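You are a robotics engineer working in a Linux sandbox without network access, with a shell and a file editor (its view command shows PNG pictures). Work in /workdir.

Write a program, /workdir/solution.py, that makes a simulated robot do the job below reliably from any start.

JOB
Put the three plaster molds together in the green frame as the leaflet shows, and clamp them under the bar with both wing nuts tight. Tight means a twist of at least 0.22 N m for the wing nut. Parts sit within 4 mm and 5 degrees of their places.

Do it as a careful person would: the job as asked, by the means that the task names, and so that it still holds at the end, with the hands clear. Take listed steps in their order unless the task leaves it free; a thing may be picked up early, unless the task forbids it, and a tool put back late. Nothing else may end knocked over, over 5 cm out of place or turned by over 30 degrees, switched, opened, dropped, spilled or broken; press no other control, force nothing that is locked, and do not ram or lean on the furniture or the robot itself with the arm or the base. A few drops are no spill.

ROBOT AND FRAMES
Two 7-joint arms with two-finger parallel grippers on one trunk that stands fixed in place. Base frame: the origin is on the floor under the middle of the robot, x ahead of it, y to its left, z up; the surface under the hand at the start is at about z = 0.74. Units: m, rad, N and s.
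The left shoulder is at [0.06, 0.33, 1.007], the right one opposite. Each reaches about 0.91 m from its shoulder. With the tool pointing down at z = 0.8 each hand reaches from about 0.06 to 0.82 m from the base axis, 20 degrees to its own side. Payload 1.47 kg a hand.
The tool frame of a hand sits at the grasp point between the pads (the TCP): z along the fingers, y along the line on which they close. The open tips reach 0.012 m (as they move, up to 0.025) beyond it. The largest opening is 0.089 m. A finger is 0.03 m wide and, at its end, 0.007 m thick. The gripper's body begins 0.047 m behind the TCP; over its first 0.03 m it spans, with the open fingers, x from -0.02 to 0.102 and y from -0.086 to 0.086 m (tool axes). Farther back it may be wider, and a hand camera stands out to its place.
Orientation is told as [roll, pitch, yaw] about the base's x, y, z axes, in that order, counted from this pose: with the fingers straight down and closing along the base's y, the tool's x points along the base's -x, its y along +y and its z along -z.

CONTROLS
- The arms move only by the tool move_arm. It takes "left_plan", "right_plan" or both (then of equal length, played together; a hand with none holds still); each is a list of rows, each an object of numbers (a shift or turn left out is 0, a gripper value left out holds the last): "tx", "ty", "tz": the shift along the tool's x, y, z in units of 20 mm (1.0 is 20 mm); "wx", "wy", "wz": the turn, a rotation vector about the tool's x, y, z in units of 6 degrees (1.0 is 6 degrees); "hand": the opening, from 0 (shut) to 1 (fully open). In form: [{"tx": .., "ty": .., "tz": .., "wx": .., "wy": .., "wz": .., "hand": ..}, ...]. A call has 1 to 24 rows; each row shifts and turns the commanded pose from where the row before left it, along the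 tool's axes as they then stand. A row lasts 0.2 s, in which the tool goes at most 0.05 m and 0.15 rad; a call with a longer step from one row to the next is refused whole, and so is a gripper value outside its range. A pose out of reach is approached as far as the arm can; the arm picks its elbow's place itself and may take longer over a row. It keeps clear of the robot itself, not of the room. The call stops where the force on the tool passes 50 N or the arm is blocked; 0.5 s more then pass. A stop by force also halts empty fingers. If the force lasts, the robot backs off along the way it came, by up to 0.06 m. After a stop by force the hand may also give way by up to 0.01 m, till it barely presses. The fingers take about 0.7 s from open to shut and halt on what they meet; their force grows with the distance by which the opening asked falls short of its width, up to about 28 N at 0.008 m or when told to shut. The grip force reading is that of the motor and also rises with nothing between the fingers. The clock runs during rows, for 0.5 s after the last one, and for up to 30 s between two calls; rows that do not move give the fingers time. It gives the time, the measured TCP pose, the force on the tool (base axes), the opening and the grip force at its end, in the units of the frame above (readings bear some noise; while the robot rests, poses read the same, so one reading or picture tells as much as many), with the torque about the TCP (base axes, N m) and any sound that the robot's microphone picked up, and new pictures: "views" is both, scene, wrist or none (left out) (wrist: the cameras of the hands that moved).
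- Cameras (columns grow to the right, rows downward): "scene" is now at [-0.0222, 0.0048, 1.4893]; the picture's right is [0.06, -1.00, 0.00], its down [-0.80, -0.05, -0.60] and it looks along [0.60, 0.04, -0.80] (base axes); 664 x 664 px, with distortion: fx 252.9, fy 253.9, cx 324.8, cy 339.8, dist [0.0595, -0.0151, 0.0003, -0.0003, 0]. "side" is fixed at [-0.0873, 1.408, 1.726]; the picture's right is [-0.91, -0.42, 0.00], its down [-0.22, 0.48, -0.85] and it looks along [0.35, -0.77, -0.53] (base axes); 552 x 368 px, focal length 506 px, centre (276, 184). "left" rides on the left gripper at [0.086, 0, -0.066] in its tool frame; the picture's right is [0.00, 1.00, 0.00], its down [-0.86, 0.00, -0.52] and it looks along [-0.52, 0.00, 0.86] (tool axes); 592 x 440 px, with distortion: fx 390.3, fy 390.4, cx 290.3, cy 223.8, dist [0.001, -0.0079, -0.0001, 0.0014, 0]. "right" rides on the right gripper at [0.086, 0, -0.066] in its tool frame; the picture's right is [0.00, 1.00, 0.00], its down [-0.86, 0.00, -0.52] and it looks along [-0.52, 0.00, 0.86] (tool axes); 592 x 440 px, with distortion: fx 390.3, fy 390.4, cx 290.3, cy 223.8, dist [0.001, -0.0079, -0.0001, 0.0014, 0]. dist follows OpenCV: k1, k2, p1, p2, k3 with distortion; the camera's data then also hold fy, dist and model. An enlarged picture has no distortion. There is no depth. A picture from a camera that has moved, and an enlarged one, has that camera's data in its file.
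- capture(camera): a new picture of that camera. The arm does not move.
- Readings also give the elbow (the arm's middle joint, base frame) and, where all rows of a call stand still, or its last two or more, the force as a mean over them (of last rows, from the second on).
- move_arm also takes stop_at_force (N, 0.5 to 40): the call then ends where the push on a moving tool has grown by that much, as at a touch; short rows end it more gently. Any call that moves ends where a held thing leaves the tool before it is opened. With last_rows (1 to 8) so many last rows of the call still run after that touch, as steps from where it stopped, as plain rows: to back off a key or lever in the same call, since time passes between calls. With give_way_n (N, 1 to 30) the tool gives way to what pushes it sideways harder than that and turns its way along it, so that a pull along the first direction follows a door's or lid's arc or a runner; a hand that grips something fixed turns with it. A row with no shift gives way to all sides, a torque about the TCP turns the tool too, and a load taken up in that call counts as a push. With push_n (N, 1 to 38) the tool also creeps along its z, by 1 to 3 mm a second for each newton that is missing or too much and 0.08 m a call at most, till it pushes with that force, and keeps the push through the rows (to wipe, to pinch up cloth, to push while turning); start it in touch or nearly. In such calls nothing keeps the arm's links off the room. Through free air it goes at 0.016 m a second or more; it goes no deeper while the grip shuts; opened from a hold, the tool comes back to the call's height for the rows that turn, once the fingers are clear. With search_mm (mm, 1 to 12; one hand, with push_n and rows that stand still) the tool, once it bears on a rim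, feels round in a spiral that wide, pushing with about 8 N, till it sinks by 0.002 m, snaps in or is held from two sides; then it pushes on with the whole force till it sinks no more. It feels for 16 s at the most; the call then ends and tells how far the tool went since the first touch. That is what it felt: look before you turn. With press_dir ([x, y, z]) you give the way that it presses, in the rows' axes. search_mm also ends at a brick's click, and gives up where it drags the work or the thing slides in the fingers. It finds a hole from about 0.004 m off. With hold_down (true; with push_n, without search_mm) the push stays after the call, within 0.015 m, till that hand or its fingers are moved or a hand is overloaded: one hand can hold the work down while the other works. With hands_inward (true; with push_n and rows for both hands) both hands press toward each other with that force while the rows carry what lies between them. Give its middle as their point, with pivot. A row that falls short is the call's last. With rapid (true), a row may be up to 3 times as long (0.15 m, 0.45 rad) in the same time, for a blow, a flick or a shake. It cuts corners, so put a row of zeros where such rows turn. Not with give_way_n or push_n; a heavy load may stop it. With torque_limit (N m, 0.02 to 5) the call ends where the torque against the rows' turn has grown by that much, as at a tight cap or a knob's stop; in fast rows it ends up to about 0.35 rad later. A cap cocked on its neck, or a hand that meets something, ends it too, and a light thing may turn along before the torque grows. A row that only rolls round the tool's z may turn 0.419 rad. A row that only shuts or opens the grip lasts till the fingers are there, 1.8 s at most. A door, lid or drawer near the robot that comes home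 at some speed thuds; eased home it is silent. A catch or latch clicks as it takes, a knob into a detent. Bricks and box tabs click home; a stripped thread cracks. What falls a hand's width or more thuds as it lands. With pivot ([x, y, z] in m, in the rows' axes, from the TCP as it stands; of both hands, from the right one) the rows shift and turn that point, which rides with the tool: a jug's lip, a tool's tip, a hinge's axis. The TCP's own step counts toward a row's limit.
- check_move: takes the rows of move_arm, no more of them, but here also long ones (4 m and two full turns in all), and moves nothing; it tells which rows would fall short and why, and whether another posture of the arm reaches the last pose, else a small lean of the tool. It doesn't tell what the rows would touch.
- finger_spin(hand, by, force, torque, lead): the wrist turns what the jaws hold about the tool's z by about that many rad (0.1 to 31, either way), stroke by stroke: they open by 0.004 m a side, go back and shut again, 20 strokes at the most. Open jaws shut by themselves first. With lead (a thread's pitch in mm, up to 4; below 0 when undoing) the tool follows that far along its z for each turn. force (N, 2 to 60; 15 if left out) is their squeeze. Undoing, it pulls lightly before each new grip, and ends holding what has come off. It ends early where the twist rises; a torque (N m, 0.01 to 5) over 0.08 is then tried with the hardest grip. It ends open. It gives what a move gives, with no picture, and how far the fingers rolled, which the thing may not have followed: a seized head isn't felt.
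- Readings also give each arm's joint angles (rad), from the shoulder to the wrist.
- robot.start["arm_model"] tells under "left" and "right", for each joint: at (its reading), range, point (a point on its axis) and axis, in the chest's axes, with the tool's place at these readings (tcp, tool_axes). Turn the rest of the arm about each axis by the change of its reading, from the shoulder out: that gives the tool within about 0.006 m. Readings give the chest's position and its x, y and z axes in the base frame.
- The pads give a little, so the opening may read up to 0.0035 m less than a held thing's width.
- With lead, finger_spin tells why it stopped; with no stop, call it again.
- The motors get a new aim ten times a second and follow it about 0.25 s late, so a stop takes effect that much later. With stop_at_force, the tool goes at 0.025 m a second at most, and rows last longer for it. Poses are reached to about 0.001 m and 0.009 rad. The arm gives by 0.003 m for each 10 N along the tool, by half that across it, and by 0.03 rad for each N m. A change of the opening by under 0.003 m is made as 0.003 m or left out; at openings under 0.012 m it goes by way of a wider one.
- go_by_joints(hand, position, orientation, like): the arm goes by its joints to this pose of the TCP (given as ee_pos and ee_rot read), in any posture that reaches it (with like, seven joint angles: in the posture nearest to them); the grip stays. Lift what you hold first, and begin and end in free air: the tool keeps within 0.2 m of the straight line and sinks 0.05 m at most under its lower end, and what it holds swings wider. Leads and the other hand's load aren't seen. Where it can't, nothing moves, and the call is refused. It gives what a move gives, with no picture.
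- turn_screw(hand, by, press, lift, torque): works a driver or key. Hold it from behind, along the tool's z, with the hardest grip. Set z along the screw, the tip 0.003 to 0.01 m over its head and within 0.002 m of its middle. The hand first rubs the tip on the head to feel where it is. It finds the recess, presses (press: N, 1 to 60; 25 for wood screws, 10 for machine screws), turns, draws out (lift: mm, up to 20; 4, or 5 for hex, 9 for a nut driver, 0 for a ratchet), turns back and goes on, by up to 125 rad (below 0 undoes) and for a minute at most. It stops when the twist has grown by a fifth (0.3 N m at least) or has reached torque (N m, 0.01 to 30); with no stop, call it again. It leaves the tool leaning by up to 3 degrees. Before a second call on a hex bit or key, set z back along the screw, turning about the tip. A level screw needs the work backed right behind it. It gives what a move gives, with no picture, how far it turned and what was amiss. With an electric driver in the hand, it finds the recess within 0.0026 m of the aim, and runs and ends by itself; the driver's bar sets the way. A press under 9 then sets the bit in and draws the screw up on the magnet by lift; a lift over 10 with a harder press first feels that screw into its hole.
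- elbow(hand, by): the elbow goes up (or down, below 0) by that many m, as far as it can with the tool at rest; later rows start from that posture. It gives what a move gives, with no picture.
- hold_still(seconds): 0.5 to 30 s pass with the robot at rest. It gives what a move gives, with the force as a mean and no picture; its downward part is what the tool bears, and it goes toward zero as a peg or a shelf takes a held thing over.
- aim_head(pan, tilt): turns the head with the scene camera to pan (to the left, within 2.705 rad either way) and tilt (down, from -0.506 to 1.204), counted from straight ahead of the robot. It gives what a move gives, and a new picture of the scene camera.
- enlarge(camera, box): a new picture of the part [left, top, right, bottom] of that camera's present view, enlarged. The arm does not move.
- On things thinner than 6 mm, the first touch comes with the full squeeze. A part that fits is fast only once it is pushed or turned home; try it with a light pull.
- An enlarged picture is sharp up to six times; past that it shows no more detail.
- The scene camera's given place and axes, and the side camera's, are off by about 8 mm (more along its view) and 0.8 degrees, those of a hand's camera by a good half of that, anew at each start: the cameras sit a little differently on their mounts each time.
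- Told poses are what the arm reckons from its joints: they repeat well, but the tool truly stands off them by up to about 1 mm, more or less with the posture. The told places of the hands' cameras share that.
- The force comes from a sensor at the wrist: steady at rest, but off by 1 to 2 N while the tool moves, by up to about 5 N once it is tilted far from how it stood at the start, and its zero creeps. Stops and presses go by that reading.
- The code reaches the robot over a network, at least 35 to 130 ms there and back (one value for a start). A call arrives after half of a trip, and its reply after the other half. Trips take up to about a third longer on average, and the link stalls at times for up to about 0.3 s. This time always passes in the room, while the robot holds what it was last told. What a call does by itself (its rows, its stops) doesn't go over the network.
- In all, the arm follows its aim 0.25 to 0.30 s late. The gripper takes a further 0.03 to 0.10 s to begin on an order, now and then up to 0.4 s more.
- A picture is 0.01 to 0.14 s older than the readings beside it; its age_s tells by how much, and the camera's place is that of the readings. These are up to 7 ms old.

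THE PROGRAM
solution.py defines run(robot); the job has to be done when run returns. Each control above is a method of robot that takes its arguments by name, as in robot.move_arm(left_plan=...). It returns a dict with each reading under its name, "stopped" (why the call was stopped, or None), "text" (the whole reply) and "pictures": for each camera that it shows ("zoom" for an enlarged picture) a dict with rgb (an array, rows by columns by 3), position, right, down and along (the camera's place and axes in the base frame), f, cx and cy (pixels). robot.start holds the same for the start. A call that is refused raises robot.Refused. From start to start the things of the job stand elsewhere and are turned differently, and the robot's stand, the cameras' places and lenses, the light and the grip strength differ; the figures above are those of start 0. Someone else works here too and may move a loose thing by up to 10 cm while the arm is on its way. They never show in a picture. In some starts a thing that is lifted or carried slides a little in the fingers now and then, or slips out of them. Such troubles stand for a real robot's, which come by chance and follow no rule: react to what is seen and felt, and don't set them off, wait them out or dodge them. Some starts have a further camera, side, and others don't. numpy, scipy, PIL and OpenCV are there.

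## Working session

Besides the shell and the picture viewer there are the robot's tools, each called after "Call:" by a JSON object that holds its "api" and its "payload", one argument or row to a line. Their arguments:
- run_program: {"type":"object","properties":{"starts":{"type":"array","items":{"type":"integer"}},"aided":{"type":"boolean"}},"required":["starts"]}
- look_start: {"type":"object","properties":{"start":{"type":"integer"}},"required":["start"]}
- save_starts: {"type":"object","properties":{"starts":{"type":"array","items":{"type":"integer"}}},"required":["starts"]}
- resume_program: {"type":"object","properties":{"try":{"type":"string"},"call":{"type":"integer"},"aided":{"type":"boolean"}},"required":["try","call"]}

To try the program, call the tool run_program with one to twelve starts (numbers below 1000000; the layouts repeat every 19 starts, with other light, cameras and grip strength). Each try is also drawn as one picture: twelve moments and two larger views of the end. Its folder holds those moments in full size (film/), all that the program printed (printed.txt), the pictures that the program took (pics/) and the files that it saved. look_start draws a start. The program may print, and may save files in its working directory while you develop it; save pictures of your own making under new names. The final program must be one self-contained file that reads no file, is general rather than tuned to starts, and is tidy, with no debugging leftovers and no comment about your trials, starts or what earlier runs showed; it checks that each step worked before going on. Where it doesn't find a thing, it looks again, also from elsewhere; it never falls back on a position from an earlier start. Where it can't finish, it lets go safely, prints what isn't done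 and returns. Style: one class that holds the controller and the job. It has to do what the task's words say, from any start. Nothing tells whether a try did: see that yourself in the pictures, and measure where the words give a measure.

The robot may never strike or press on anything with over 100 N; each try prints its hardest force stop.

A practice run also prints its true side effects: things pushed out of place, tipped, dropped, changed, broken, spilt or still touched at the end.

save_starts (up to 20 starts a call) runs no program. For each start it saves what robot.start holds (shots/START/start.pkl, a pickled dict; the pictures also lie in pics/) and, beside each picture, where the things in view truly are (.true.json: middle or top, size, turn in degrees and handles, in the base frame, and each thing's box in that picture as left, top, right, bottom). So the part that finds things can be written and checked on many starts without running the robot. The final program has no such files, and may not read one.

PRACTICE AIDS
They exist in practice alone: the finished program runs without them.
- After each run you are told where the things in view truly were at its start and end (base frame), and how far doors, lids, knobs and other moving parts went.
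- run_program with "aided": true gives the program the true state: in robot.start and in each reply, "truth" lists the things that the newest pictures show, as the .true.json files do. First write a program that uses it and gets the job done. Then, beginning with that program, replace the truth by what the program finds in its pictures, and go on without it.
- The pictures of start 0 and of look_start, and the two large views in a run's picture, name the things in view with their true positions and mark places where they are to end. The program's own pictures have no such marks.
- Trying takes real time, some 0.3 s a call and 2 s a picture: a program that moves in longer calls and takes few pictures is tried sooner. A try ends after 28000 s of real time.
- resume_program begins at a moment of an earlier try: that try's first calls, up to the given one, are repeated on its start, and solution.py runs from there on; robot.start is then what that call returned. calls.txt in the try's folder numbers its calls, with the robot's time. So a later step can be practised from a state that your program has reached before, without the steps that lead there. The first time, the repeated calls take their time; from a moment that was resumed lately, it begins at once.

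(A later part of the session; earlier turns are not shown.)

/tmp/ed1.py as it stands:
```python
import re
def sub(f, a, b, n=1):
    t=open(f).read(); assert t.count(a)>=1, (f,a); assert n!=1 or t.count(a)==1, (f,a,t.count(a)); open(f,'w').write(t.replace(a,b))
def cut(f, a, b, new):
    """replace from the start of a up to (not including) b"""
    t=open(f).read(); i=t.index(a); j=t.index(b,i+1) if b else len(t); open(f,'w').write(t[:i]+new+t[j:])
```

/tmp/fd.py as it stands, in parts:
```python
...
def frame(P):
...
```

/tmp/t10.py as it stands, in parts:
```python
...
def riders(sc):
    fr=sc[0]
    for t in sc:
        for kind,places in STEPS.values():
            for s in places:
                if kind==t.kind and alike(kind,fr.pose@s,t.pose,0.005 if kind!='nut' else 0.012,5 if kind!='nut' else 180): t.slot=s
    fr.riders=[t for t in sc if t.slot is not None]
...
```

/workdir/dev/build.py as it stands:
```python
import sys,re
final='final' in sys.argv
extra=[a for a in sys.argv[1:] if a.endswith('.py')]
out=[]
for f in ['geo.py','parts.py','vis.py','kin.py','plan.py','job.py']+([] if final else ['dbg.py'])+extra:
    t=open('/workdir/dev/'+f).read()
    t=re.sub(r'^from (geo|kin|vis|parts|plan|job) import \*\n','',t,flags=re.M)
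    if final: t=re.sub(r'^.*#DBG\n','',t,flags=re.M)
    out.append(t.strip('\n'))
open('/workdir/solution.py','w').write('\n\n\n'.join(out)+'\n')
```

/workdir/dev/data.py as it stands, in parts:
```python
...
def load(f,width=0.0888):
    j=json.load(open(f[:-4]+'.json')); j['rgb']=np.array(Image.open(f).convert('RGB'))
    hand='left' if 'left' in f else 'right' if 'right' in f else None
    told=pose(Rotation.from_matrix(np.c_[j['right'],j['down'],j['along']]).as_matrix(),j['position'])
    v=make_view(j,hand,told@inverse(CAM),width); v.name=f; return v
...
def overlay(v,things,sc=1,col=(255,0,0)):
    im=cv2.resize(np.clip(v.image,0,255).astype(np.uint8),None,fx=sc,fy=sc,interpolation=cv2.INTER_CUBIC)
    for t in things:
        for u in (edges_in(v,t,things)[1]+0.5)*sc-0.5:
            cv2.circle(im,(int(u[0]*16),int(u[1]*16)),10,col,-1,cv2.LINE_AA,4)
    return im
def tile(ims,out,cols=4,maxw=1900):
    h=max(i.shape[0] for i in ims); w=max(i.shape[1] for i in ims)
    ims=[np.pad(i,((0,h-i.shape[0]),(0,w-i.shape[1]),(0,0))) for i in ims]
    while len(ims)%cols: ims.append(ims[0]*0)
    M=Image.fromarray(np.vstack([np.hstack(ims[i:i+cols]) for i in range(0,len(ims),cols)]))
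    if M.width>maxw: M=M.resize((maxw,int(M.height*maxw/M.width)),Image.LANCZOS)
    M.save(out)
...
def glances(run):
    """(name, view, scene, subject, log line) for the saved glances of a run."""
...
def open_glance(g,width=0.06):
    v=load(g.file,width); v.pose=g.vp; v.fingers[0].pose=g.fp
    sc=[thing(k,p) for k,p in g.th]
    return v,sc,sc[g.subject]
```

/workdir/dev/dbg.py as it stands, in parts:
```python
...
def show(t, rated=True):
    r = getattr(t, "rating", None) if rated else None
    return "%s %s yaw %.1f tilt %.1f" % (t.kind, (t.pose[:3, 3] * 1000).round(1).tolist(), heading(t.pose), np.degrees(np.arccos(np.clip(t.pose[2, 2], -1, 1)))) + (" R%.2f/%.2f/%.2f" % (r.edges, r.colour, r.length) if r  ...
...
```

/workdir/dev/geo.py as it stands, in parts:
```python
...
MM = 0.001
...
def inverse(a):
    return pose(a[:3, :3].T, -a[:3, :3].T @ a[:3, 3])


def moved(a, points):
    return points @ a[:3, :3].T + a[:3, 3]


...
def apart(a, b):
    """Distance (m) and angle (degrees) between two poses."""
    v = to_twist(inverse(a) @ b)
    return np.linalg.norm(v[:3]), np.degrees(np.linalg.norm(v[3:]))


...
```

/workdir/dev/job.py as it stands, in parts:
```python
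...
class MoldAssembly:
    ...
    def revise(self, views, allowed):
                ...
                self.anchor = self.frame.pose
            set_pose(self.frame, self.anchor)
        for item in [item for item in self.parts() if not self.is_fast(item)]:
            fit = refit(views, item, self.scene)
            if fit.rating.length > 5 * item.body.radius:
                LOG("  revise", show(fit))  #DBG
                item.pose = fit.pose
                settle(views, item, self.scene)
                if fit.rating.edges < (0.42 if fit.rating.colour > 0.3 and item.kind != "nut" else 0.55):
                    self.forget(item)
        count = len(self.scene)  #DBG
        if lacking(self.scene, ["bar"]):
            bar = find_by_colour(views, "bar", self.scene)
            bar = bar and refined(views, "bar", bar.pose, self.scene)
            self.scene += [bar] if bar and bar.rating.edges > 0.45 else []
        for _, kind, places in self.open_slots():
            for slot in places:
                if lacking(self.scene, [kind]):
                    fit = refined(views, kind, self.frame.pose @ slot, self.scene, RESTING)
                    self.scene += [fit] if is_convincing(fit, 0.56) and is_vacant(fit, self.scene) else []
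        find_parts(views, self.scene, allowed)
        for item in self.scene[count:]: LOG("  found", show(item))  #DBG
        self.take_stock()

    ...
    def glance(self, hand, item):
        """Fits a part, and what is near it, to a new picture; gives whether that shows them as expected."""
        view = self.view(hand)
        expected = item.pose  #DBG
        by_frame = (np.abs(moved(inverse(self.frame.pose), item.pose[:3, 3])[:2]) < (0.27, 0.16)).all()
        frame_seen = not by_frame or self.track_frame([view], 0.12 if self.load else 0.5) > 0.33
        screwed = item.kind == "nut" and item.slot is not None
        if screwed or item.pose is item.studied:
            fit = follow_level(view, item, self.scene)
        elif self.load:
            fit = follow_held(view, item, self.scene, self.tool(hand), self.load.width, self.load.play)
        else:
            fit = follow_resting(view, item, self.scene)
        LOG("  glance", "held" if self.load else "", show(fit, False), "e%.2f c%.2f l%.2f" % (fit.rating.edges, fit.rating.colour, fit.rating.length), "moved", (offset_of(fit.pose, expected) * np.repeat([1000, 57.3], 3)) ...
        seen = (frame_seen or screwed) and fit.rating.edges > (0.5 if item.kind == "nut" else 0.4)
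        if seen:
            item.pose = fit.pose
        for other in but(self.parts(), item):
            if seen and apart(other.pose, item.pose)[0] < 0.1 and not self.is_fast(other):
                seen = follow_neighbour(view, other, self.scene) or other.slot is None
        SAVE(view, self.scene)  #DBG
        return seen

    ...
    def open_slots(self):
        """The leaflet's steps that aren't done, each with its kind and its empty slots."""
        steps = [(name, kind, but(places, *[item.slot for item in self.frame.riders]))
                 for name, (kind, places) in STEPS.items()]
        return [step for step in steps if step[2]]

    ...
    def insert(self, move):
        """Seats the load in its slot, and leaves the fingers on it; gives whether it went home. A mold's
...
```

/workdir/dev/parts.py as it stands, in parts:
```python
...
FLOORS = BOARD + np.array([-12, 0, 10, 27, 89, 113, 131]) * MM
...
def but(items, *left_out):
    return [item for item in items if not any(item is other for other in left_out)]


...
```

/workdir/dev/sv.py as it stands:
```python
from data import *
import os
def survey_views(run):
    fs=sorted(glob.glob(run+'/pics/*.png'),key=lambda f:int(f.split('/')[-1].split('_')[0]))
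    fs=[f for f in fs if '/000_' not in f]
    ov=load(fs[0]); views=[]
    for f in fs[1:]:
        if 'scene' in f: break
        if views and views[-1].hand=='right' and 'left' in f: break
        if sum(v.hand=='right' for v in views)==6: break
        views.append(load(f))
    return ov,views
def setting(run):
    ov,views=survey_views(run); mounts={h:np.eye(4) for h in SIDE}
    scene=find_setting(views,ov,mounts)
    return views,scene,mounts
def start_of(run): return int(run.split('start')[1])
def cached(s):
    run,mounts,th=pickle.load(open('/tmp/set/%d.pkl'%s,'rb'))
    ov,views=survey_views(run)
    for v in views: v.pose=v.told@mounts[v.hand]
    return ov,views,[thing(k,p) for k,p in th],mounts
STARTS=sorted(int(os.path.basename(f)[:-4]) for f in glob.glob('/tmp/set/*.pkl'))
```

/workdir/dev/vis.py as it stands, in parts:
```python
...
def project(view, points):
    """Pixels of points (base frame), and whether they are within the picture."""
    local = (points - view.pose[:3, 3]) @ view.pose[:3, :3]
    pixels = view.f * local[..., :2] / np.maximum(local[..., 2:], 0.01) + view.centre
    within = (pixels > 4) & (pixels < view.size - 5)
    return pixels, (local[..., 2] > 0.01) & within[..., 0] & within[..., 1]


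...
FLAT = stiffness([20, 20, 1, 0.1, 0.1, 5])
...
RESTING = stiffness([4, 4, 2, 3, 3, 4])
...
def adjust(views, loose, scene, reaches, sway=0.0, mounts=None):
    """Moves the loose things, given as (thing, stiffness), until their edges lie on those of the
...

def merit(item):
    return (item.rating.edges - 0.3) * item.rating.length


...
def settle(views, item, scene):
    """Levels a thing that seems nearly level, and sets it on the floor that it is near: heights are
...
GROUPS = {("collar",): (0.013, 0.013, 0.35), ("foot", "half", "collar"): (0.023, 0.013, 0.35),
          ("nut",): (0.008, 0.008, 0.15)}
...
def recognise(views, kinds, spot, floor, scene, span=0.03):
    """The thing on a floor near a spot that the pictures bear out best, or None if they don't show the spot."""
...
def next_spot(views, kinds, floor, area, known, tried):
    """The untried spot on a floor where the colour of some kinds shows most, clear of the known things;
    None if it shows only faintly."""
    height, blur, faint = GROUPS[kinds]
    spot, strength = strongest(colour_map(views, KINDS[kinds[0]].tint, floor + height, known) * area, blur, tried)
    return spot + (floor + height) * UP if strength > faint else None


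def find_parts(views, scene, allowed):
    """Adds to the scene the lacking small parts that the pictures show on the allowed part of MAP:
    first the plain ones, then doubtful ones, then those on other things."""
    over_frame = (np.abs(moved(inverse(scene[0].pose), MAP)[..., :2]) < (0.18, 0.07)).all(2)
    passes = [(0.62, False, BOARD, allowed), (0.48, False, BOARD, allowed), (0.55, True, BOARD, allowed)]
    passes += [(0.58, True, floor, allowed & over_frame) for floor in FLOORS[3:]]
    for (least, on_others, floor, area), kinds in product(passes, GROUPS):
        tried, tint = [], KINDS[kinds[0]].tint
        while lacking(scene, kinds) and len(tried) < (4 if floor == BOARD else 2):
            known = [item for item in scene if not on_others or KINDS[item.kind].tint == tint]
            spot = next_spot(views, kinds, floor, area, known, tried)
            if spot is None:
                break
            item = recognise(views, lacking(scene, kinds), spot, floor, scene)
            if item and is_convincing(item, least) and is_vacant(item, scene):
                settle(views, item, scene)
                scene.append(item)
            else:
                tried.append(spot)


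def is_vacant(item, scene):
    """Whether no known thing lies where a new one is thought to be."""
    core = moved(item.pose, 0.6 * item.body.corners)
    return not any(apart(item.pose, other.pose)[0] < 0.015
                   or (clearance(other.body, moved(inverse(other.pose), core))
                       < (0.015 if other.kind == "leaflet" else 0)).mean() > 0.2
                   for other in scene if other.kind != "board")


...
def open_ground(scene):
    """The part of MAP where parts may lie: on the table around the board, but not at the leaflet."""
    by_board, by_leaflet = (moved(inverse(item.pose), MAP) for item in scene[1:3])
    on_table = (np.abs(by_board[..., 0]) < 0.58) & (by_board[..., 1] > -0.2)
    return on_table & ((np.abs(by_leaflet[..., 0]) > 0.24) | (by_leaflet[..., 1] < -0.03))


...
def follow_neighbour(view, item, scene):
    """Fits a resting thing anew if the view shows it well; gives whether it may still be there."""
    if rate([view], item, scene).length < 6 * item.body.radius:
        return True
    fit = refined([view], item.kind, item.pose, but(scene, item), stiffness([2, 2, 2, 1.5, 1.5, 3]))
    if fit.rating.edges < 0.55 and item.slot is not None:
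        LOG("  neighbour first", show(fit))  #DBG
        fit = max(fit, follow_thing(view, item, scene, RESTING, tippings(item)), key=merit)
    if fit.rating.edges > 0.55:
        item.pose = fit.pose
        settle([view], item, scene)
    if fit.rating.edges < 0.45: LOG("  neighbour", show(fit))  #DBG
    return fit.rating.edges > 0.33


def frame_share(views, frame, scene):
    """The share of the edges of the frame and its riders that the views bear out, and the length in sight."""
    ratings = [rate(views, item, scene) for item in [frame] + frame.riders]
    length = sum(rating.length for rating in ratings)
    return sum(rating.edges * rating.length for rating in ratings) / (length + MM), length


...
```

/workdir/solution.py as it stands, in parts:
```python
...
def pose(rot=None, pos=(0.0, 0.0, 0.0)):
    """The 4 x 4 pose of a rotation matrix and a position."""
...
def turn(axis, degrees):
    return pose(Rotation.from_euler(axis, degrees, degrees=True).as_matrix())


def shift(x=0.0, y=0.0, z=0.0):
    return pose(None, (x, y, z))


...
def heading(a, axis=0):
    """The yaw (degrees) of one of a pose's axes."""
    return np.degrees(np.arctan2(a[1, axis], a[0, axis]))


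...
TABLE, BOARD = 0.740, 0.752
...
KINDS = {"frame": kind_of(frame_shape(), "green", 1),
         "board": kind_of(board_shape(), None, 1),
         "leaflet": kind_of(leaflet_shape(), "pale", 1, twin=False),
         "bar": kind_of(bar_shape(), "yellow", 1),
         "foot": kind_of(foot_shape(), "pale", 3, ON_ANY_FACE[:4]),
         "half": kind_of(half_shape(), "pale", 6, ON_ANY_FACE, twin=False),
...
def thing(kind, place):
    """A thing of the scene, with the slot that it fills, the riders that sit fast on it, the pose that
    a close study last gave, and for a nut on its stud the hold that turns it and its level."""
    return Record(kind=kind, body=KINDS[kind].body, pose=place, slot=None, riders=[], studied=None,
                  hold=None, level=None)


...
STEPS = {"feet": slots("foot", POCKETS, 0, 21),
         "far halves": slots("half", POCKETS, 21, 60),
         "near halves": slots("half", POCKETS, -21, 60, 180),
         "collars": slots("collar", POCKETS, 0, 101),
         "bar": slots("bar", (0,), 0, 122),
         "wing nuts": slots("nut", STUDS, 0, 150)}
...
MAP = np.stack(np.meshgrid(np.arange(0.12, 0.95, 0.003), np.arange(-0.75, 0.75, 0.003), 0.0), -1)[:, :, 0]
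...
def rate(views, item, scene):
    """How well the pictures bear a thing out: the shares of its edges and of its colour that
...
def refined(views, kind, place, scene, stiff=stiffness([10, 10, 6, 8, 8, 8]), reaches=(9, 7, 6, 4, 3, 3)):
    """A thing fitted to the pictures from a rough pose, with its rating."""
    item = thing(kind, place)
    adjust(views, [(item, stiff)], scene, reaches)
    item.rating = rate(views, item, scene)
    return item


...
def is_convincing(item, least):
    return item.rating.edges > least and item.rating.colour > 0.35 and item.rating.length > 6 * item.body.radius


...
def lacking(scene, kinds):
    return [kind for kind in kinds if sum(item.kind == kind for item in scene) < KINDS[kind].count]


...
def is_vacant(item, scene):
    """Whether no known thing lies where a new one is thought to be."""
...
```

View /tmp/m2.png

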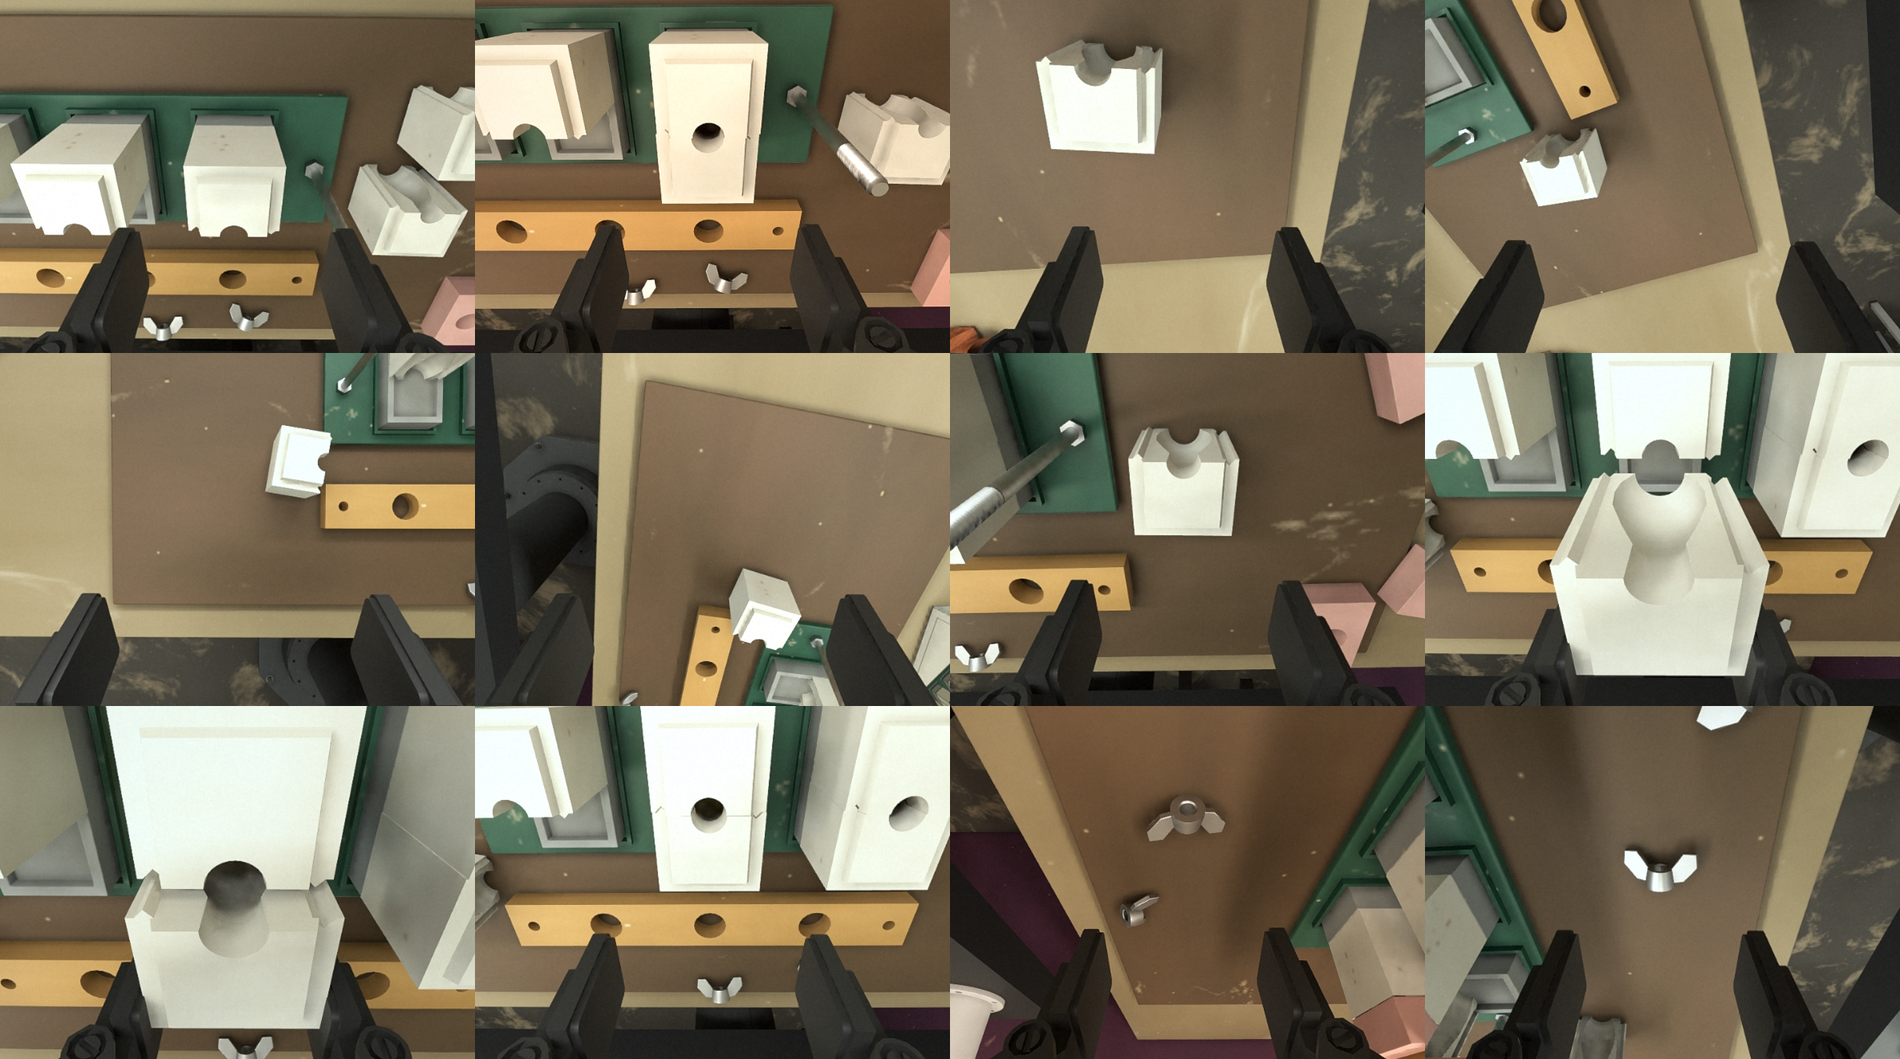

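```bash
cd /workdir/dev; sed -n 112,150p parts.py; cat > /tmp/d2.py <<'E'
from sv import *
run='/workdir/runs/045_start138'
views,sc,mounts=setting(run)
find_parts(views,sc,open_ground(sc))
adjust(views,[(i,RESTING) for i in sc if i.kind in ('foot','half','collar')]+[(sc[0],FLAT)],sc,(5,4,3),0.5,mounts)
pickle.dump((mounts,[(t.kind,t.pose) for t in sc]),open('/tmp/s138.pkl','wb'))
for t in sc: print(show(t))
E
./py /tmp/d2.py
```

```text
    """A thing of the scene, with the slot that it fills, the riders that sit fast on it, the pose that
    a close study last gave, and for a nut on its stud the hold that turns it and its level."""
    return Record(kind=kind, body=KINDS[kind].body, pose=place, slot=None, riders=[], studied=None,
                  hold=None, level=None)


def set_pose(item, place):
    for rider in item.riders:
        rider.pose = place @ inverse(item.pose) @ rider.pose
    item.pose = place


def but(items, *left_out):
    return [item for item in items if not any(item is other for other in left_out)]


def lowest(body, place):
    return moved(place, body.corners)[:, 2].min()


def set_on(body, rotation, x, y, z):
    """The pose of a body, so turned, that stands at (x, y) on a surface of height z."""
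    return shift(x, y, z - lowest(body, rotation)) @ rotation


def slots(kind, xs, y, z, yaw=0):
    return kind, [shift(x * MM, y * MM, z * MM) @ turn("z", yaw) for x in xs]


STEPS = {"feet": slots("foot", POCKETS, 0, 21),
         "far halves": slots("half", POCKETS, 21, 60),
         "near halves": slots("half", POCKETS, -21, 60, 180),
         "collars": slots("collar", POCKETS, 0, 101),
         "bar": slots("bar", (0,), 0, 122),
         "wing nuts": slots("nut", STUDS, 0, 150)}
frame  [559.98  49.86 751.7 ] yaw -89.9 up [-0.  0.  1.] tilt 0.0
board  [500.34  50.28 752.  ] yaw -89.9 up [0. 0. 1.] tilt 0.0
leaflet [736.47  49.12 741.  ] yaw -78.3 up [-0.  0.  1.] tilt 0.0
bar    [440.01  49.72 761.25] yaw -89.9 up [-0. -0.  1.] tilt 0.0
collar [ 426.88 -375.77  758.38] yaw 160.6 up [ 0.06 -0.13  0.99] tilt 8.1
collar [ 385.24 -285.81  763.64] yaw 90.0 up [0. 0. 1.] tilt 0.2
collar [ 603.79 -312.56  763.71] yaw 26.4 up [-0.01  0.    1.  ] tilt 0.6
foot   [699.97 405.82 758.2 ] yaw 117.3 up [0.06 0.13 0.99] tilt 8.0
foot   [531.57 374.05 762.91] yaw 100.5 up [ 0.   -0.01  1.  ] tilt 0.4
half   [ 346.8  -199.27  784.86] yaw -80.0 up [ 0. -0.  1.] tilt 0.1
half   [ 536.48 -165.62  784.79] yaw 87.9 up [ 0. -0.  1.] tilt 0.1
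half   [499.63 289.85 785.35] yaw -90.0 up [-0. -0.  1.] tilt 0.2
half   [ 600.64 -190.47  784.93] yaw 90.1 up [-0. -0.  1.] tilt 0.2
half   [599.56 289.98 785.49] yaw -90.0 up [-0.  0.  1.] tilt 0.1
foot   [369.75 445.86 761.75] yaw -65.3 up [ 0.24 -0.11  0.96] tilt 15.5
half   [413.31 309.71 785.35] yaw -5.2 up [-0.  0.  1.] tilt 0.3
nut    [350.77  40.01 759.18] yaw 93.9 up [-0.    0.87 -0.48] tilt 119.0
nut    [368.25 -55.38 759.18] yaw 68.2 up [-0.    0.87 -0.48] tilt 119.0
```

```bash
cd /workdir/dev; cp ../solution.py final_backup_4.py; cat > /tmp/d3.py <<'E'
from sv import *
run='/workdir/runs/045_start138/pics/'
mounts,th=pickle.load(open('/tmp/s138.pkl','rb'))
def V(n,w=0.0888):
    v=load(run+n+'.png',w); v.pose=v.told@mounts[v.hand]; return v
def scene138():
    sc=[thing(k,p) for k,p in th if k not in('foot','half')]
    fr=sc[0]; fr.pose=shift(*fr.pose[:2,3],BOARD)@turn('z',heading(fr.pose))
    sl=STEPS['feet'][1]+STEPS['far halves'][1]+STEPS['near halves'][1][2:]
    for i,s in enumerate(sl):
        t=thing('foot' if i<3 else 'half',fr.pose@s); t.slot=s; sc.append(t); fr.riders.append(t)
    sc.append(thing('half',th[10][1]))
    return sc
if __name__=='__main__':
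    sc=scene138(); views=[V(n) for n in ('200_left','202_left','204_left')]
    print('lacking',lacking(sc,KINDS))
    for s in STEPS['near halves'][1][:2]:
        fit=refined(views,'half',sc[0].pose@s,sc,RESTING)
        print(show(fit),fit.rating,is_convincing(fit,0.56),is_vacant(fit,sc),[round(rate([v],fit,sc).length,2) for v in views])
        if fit.rating.length>0: tile([overlay(v,[fit],1) for v in views],'/tmp/m2.png',3) if s is STEPS['near halves'][1][0] else None
    find_parts(views,sc,open_ground(sc)&(np.linalg.norm(MAP[...,:2]-(0.413,0.31),axis=2)<0.2))
    print(show(sc[-1]),sc[-1].rating)
E
./py /tmp/d3.py
```

```text
lacking ['half']
half   [539.44 138.36 812.59] yaw 90.0 up [-0.01 -0.    1.  ] tilt 0.5 namespace(edges=np.float64(0.5877602548126306), colour=np.float64(0.8775629282855011), length=0.72) True True [0.15, 0.41, 0.17]
half   [538.98  49.82 812.  ] yaw 90.1 up [0. 0. 1.] tilt 0.0 namespace(edges=np.float64(0.0), colour=np.float64(0.0), length=0.0) False True [0.0, 0.0, 0.0]
half   [477.93 251.95 785.  ] yaw -9.3 up [ 0. -0.  1.] tilt 0.0 namespace(edges=np.float64(0.8470066075512451), colour=np.float64(0.9048894876016564), length=1.9625000000000001)
```

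```bash
cd /workdir/dev; cat > /tmp/d4.py <<'E'
from sv import *
sys.path.insert(0,'/tmp')
def through(views,item,scene):
    others=but(scene,item)
    near=[o for o in others if o.kind in ('frame','foot','half','collar') and apart(o.pose,item.pose)[0]<o.body.radius+0.06]
    a,b=([rate(views,o,s) for o in near] for s in (others,others+[item]))
    L=sum(r.length for r in a)-sum(r.length for r in b)
    H=sum(r.edges*r.length for r in a)-sum(r.edges*r.length for r in b)
    return H/(L+1e-3),L
if __name__=='__main__':
    import d3
    sc=d3.scene138(); views=[d3.V(n) for n in ('200_left','202_left','204_left')]
    fit=refined(views,'half',sc[0].pose@STEPS['near halves'][1][0],sc,RESTING)
    print('138',through(views,fit,sc))
    real=[];ph=[]
    for run in sorted(glob.glob('/workdir/runs/043_*'))[int(sys.argv[1])::4]:
        for n,g in glances(run).items():
            if 'held' in g.line or 'study' in g.line: continue
            v,sc,it=open_glance(g)
            fr=sc[0]
            for name,(kind,places) in STEPS.items():
                if kind in('nut',): continue
                for s in places:
                    here=[t for t in sc if t.kind==kind and apart(t.pose,fr.pose@s)[0]<0.005]
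                    if here:
                        t=here[0]; r=rate([v],t,sc)
                        if r.length>6*t.body.radius: real.append((name,r.edges,r.length,*through([v],t,sc)))
                    else:
                        if rate([v],thing(kind,fr.pose@s),sc).length<6*KINDS[kind].body.radius: continue
                        t=refined([v],kind,fr.pose@s,sc,RESTING); r=t.rating
                        if r.edges>0.3 and r.length>6*t.body.radius: ph.append((name,r.edges,r.length,*through([v],t,sc),r.colour,is_vacant(t,sc)))
    pickle.dump((real,ph),open('/tmp/th%s.pkl'%sys.argv[1],'wb'))
E
(timeout 560 ./py /tmp/d4.py 0 &  timeout 560 ./py /tmp/d4.py 1; wait); cat > /tmp/d5.py <<'E'
import pickle,numpy as np
np.set_printoptions(suppress=True,precision=2,linewidth=160)
real=[];ph=[]
for i in (0,1):
    a,b=pickle.load(open('/tmp/th%d.pkl'%i,'rb')); real+=a; ph+=b
q=[0,5,25,50,75,95,100]
for name in ('feet','far halves','near halves','collars','bar'):
    for tag,rows in (('real',real),('phantom',ph)):
        R=np.array([r[1:5] for r in rows if r[0]==name],float)
        if len(R):
            k=R[:,3]>0.08
            print(name,tag,len(R),'edges',np.percentile(R[:,0],q),'hidden len',np.percentile(R[:,3],[0,5,50]),'through',np.percentile(R[k,2],q) if k.any() else None)
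print([ (r[0],)+tuple(round(float(x),2) for x in r[1:]) for r in ph if r[1]>0.5][:30])
E
python /tmp/d5.py
```

```text
138 (np.float64(0.5554503871906664), 1.0939999999999994)
138 (np.float64(0.5554503871906664), 1.0939999999999994)
feet real 85 edges [0.48 0.53 0.68 0.82 0.89 0.94 0.95] hidden len [0.   0.02 0.4 ] through [0.02 0.03 0.08 0.13 0.17 0.24 0.29]
feet phantom 12 edges [0.39 0.39 0.45 0.46 0.48 0.52 0.53] hidden len [0.51 0.53 0.56] through [0.45 0.46 0.48 0.5  0.53 0.56 0.56]
far halves real 92 edges [0.42 0.66 0.77 0.82 0.86 0.91 0.96] hidden len [0.   0.18 0.61] through [0.02 0.04 0.07 0.1  0.13 0.23 0.57]
far halves phantom 17 edges [0.3  0.31 0.32 0.34 0.37 0.4  0.4 ] hidden len [0.42 0.44 0.76] through [0.64 0.69 0.78 0.8  0.81 0.88 0.89]
near halves real 57 edges [0.29 0.4  0.71 0.77 0.79 0.87 0.9 ] hidden len [0.05 0.31 0.4 ] through [0.04 0.07 0.09 0.11 0.14 0.24 0.32]
near halves phantom 39 edges [0.3  0.31 0.34 0.42 0.48 0.55 0.56] hidden len [0.06 0.11 0.43] through [0.37 0.54 0.65 0.72 0.81 0.85 0.86]
collars real 38 edges [0.73 0.78 0.86 0.92 0.94 0.97 0.97] hidden len [0.21 0.25 0.82] through [0.03 0.04 0.07 0.11 0.14 0.31 0.37]
collars phantom 64 edges [0.3  0.31 0.34 0.39 0.45 0.51 0.54] hidden len [0.   0.14 0.53] through [0.47 0.55 0.69 0.77 0.8  0.93 0.96]
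bar real 7 edges [0.53 0.54 0.69 0.86 0.88 0.9  0.9 ] hidden len [0.98 0.99 1.05] through [0.09 0.09 0.1  0.1  0.11 0.15 0.16]
[('near halves', 0.56, 0.38, 0.55, 0.5, 0.34, 1.0), ('collars', 0.51, 0.43, 0.82, 0.84, 0.51, 0.0), ('collars', 0.5, 0.55, 0.82, 0.77, 0.15, 0.0), ('feet', 0.51, 0.73, 0.53, 0.55, 0.0, 1.0), ('feet', 0.53, 0.71, 0.48, 0.57, 0.0, 1.0), ('near halves', 0.55, 0.29, 0.8, 0.09, 0.43, 1.0), ('near halves', 0.55, 0.45, 0.7, 0.62, 0.87, 1.0), ('collars', 0.51, 0.56, 0.67, 0.79, 0.28, 0.0), ('near halves', 0.54, 0.35, 0.55, 0.16, 0.84, 1.0), ('collars', 0.52, 0.42, 0.83, 0.4, 0.0, 1.0), ('collars', 0.54, 0.68, 0.0, 0.0, 0.0, 1.0), ('feet', 0.52, 0.76, 0.49, 0.57, 0.0, 1.0), ('near halves', 0.51, 0.3, 0.71, 0.12, 0.43, 1.0)]
```

```bash
cd /workdir/dev; cat > /tmp/d6.py <<'E'
import pickle,numpy as np
real=[];ph=[]
for i in (0,1):
    a,b=pickle.load(open('/tmp/th%d.pkl'%i,'rb')); real+=a; ph+=b
f=lambda r:(r[0],)+tuple(round(float(x),2) for x in r[1:5])
print('real, high through',[f(r) for r in real if r[3]>0.28 and r[4]>0.03])
flag=lambda r:r[4]>0.1 and r[3]>max(0.38,r[1]-0.2)
print('false alarms',[f(r) for r in real if flag(r)],len(real))
print('missed phantoms',[f(r) for r in ph if not flag(r)],len(ph))
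E
python /tmp/d6.py; sed -n 715,748p job.py
```

```text
real, high through [('far halves', 0.47, 0.28, 0.57, 0.1), ('near halves', 0.7, 0.56, 0.32, 0.99), ('collars', 0.85, 0.56, 0.3, 0.88), ('collars', 0.89, 0.33, 0.37, 0.54), ('collars', 0.91, 0.33, 0.33, 0.51), ('far halves', 0.67, 0.51, 0.35, 0.15), ('far halves', 0.68, 0.31, 0.35, 0.38), ('feet', 0.73, 0.35, 0.29, 0.12), ('near halves', 0.7, 0.42, 0.32, 0.05)]
false alarms [('far halves', 0.47, 0.28, 0.57, 0.1)] 279
missed phantoms [('near halves', 0.44, 0.52, 0.37, 0.38), ('near halves', 0.55, 0.29, 0.8, 0.09), ('near halves', 0.48, 0.28, 0.73, 0.06), ('collars', 0.54, 0.68, 0.0, 0.0)] 132
        LOG("  twisted", torque, round(zero, 3), round(turned, 1), np.round(felt[3:], 2))  #DBG

    def take_screwed(self, nut):
        """Takes a nut on its stud by the wings; gives the hand, and what its torque reads with no load."""
        hand, nut.pose = nut.hold.hand, shift(z=nut.level - nut.pose[2, 3]) @ nut.pose
        holds = [Record(**dict(vars(nut.hold), tool=spin @ nut.hold.tool)) for spin in KINDS["nut"].spins]
        LOG("DRAW", show(nut, False), hand, "t", self.reply["t"])  #DBG
        for _ in range(4):
            angles = postures(self.chains[hand], np.array([nut.pose @ hold.tool for hold in holds]))[0][:, 6]
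            hold = holds[np.abs(self.chains[hand].sense * angles + 0.6).argmin()]
            if self.approach(nut, hold):
                zero = np.mean([self.robot.hold_still(seconds=0.5)[hand + "_ft_torque"][2] for _ in range(5)])
                if self.take(nut, hold):
                    return hand, zero
            self.look_for(nut.pose[:3, 3])
        raise RuntimeError("a wing nut can't be taken on its stud")

    def tighten(self):
        """Finds where each nut meets the bar, then draws them down in turns, so that the bar stays level."""
        first, second = sorted((item for item in self.parts() if item.kind == "nut"),
                               key=lambda nut: nut.hold.hand != self.busy)
        for nut, slack in ((first, 150), (second, 45)):
            hand, _ = self.take_screwed(nut)
            if self.screw(hand, 3000, 0.12):
                raise RuntimeError("a wing nut doesn't come down on the bar")
            if self.stroke_left(hand) + slack > 315:
                self.regrip(hand, 180)
            self.wind(hand, -slack, 20)
            self.let_go()
        for nut, torque in ((first, 0.15), (second, 0.24), (first, 0.33), (second, 0.33)):
            self.twist(*self.take_screwed(nut), torque)
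            self.let_go()
        LOG("nuts at", [round(1000 * float(nut.level - BOARD), 1) for nut in (first, second)])  #DBG
        if max(first.level, second.level) > BOARD + 0.146:
```

```bash
cd /workdir/dev; mkdir -p /tmp/old4 && cp geo.py parts.py vis.py kin.py plan.py job.py /tmp/old4/; cat > /tmp/e.py <<'E'
exec(open('/tmp/ed1.py').read())
sub('vis.py','''def merit(item):
''','''def edges_shown(views, items, scene):
    """The length of the things' edges that the pictures bear out, and the length that is in sight."""
    ratings = [rate(views, item, scene) for item in items]
    return np.array([sum(one.edges * one.length for one in ratings), sum(one.length for one in ratings)])


def is_see_through(views, fit, others):
    """Whether the pictures show the edges that a doubtful thing would hide: an empty slot has many of the
    edges of a filled one."""
    if fit.rating.edges > 0.65:
        return False
    near = [item for item in others if apart(item.pose, fit.pose)[0] < item.body.radius + 0.06]
    shown, length = edges_shown(views, near, others) - edges_shown(views, near, others + [fit])
    return length > 0.12 and shown > 0.4 * length


def merit(item):
''')
s=open('vis.py').read()
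a=s.index('def find_parts(views, scene, allowed):'); b=s.index('def is_vacant(item, scene):')
s=s[:a]+'''def admit(views, fit, scene, least):
    """Adds a fitted thing to the scene if the pictures bear it out; gives whether they do."""
    real = fit and is_convincing(fit, least) and is_vacant(fit, scene) and not is_see_through(views, fit, scene)
    if real:
        settle(views, fit, scene)
        scene.append(fit)
    return real


def sweep(views, scene, area, floor, least, on_others=False):
    """Adds to the scene the lacking small parts that the pictures show on a floor, in an area of MAP."""
    for kinds in GROUPS:
        tried, tint = [], KINDS[kinds[0]].tint
        while lacking(scene, kinds) and len(tried) < (4 if floor == BOARD else 2):
            known = [item for item in scene if not on_others or KINDS[item.kind].tint == tint]
            spot = next_spot(views, kinds, floor, area, known, tried)
            if spot is None:
                break
            if not admit(views, recognise(views, lacking(scene, kinds), spot, floor, scene), scene, least):
                tried.append(spot)


def find_parts(views, scene, allowed, slots=()):
    """Adds to the scene the lacking parts that the pictures show on the allowed part of MAP: first the plain
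    ones, then those in the slots (kind and pose), then doubtful ones, then those on other things."""
    sweep(views, scene, allowed, BOARD, 0.62)
    for kind, place in slots:
        if lacking(scene, [kind]) and sum(project(view, place[:3, 3])[1] for view in views) > 1:
            admit(views, refined(views, kind, place, scene, RESTING), scene, 0.56)
    sweep(views, scene, allowed, BOARD, 0.48)
    sweep(views, scene, allowed, BOARD, 0.55, True)
    over_frame = (np.abs(moved(inverse(scene[0].pose), MAP)[..., :2]) < (0.18, 0.07)).all(2)
    for floor in FLOORS[3:]:
        sweep(views, scene, allowed & over_frame, floor, 0.58, True)


'''+s[b:]
open('vis.py','w').write(s)
sub('vis.py','''    ratings = [rate(views, item, scene) for item in [frame] + frame.riders]
    length = sum(rating.length for rating in ratings)
    return sum(rating.edges * rating.length for rating in ratings) / (length + MM), length
''','''    shown, length = edges_shown(views, [frame] + frame.riders, scene)
    return shown / (length + MM), length
''')
sub('vis.py','''    return fit.rating.edges > 0.33
''','''    if is_see_through([view], fit, but(scene, item)): LOG("  SEE THROUGH neighbour", show(fit))  #DBG
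    return fit.rating.edges > 0.33 and not is_see_through([view], fit, but(scene, item))
''')
sub('job.py','''                if fit.rating.edges < (0.42 if fit.rating.colour > 0.3 and item.kind != "nut" else 0.55):
''','''                least = 0.42 if fit.rating.colour > 0.3 and item.kind != "nut" else 0.55
                if is_see_through(views, fit, but(self.scene, item)): LOG("  SEE THROUGH revise")  #DBG
                if fit.rating.edges < least or is_see_through(views, fit, but(self.scene, item)):
''')
sub('job.py','''        for _, kind, places in self.open_slots():
            for slot in places:
                if lacking(self.scene, [kind]):
                    fit = refined(views, kind, self.frame.pose @ slot, self.scene, RESTING)
                    self.scene += [fit] if is_convincing(fit, 0.56) and is_vacant(fit, self.scene) else []
        find_parts(views, self.scene, allowed)
''','''        find_parts(views, self.scene, allowed,
                   [(kind, self.frame.pose @ slot) for _, kind, places in self.open_slots() for slot in places])
''')
sub('job.py','''        seen = (frame_seen or screwed) and fit.rating.edges > (0.5 if item.kind == "nut" else 0.4)
''','''        if not self.load and is_see_through([view], fit, but(self.scene, item)): LOG("  SEE THROUGH glance")  #DBG
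        solid = self.load is not None or not is_see_through([view], fit, but(self.scene, item))
        seen = solid and (frame_seen or screwed) and fit.rating.edges > (0.5 if item.kind == "nut" else 0.4)
''')
E
python /tmp/e.py; grep -n "^def slots\|slots(" parts.py | head -3; sed -n '/^def settle/,/^# ----/p' vis.py | head -20
cat > /tmp/d7.py <<'E'
from sv import *
sys.path.insert(0,'/tmp')
import d3
views=[d3.V(n) for n in ('200_left','202_left','204_left')]
sc=d3.scene138()
open_=[(k,sc[0].pose@s) for k,pl in STEPS.values() for s in pl if not any(s is t.slot for t in sc)]
fit=refined(views,'half',sc[0].pose@STEPS['near halves'][1][0],sc,RESTING)
print('see through',is_see_through(views,fit,sc),'views of slot',sum(project(v,fit.pose[:3,3])[1] for v in views))
find_parts(views,sc,open_ground(sc)&(np.linalg.norm(MAP[...,:2]-(0.413,0.31),axis=2)<0.2),open_)
print(show(sc[-1]))
# would the later close views have unmasked a phantom?
for n,w in (('216_left',0.052),('218_left',0.052),('225_left',0.068)):
    sc=d3.scene138(); ph=thing('half',fit.pose); ph.slot=1; sc.append(ph)
    v=d3.V(n,w); print(n,rate([v],ph,sc),follow_neighbour(v,ph,sc))
E
./py /tmp/d7.py
```

```text
137:def slots(kind, xs, y, z, yaw=0):
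141:STEPS = {"feet": slots("foot", POCKETS, 0, 21),
142:         "far halves": slots("half", POCKETS, 21, 60),
def settle(views, item, scene):
    """Levels a thing that seems nearly level, and sets it on the floor that it is near: heights are
    known better than they are seen."""
    upwards, others = item.pose[2, :3], but(scene, item)
    item.pose = slid(views, item.pose, max(0.0, floor_gaps(item.body, item.pose, scene)[0] - 0.002))
    if item.kind == "nut":
        item.pose = likeliest_rest(views, item, others)
    elif np.abs(item.body.corners @ (upwards - np.rint(upwards))).max() < 1.7 * MM:
        item.pose = item.pose @ pose(Rotation.align_vectors([upwards], [np.rint(upwards)])[0].as_matrix())
        adjust(views, [(item, LEVEL)], others, (7, 5, 4, 3))
    gap = floor_gap(item.body, item.pose, scene)
    if -0.0045 < gap < 0.003:
        item.pose = slid(views, item.pose, gap)


# ---------------------------------------------------------------- searching
see through True views of slot 1
half   [477.93 251.95 785.  ] yaw -9.3 up [ 0. -0.  1.] tilt 0.0
216_left namespace(edges=np.float64(0.38078354389940877), colour=np.float64(0.32686529157117394), length=0.3825) False
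218_left namespace(edges=np.float64(0.2813554611903337), colour=np.float64(0.2790222938490465), length=0.18) True
225_left namespace(edges=np.float64(0.3019433825902833), colour=np.float64(0.33050108932461875), length=0.4025) False
```

```bash
cd /workdir/dev; cat > /tmp/e.py <<'E'
exec(open('/tmp/ed1.py').read())
sub('vis.py','def find_parts(views, scene, allowed, slots=()):','def find_parts(views, scene, allowed, vacancies=()):')
sub('vis.py','''    ones, then those in the slots (kind and pose), then doubtful ones, then those on other things."""''','''    ones, then those in the vacancies (kind and pose), then doubtful ones, then those on other things."""''')
sub('vis.py','    for kind, place in slots:\n','    for kind, place in vacancies:\n')
E
python /tmp/e.py; ./py /tmp/d7.py | head -2; python build.py final; awk 'length>120' ../solution.py; python /tmp/unused.py; python build.py
```

```text
see through True views of slot 1
half   [477.93 251.95 785.  ] yaw -9.3 up [ 0. -0.  1.] tilt 0.0
unused ['__init__']
undefined {'trouble'}
```

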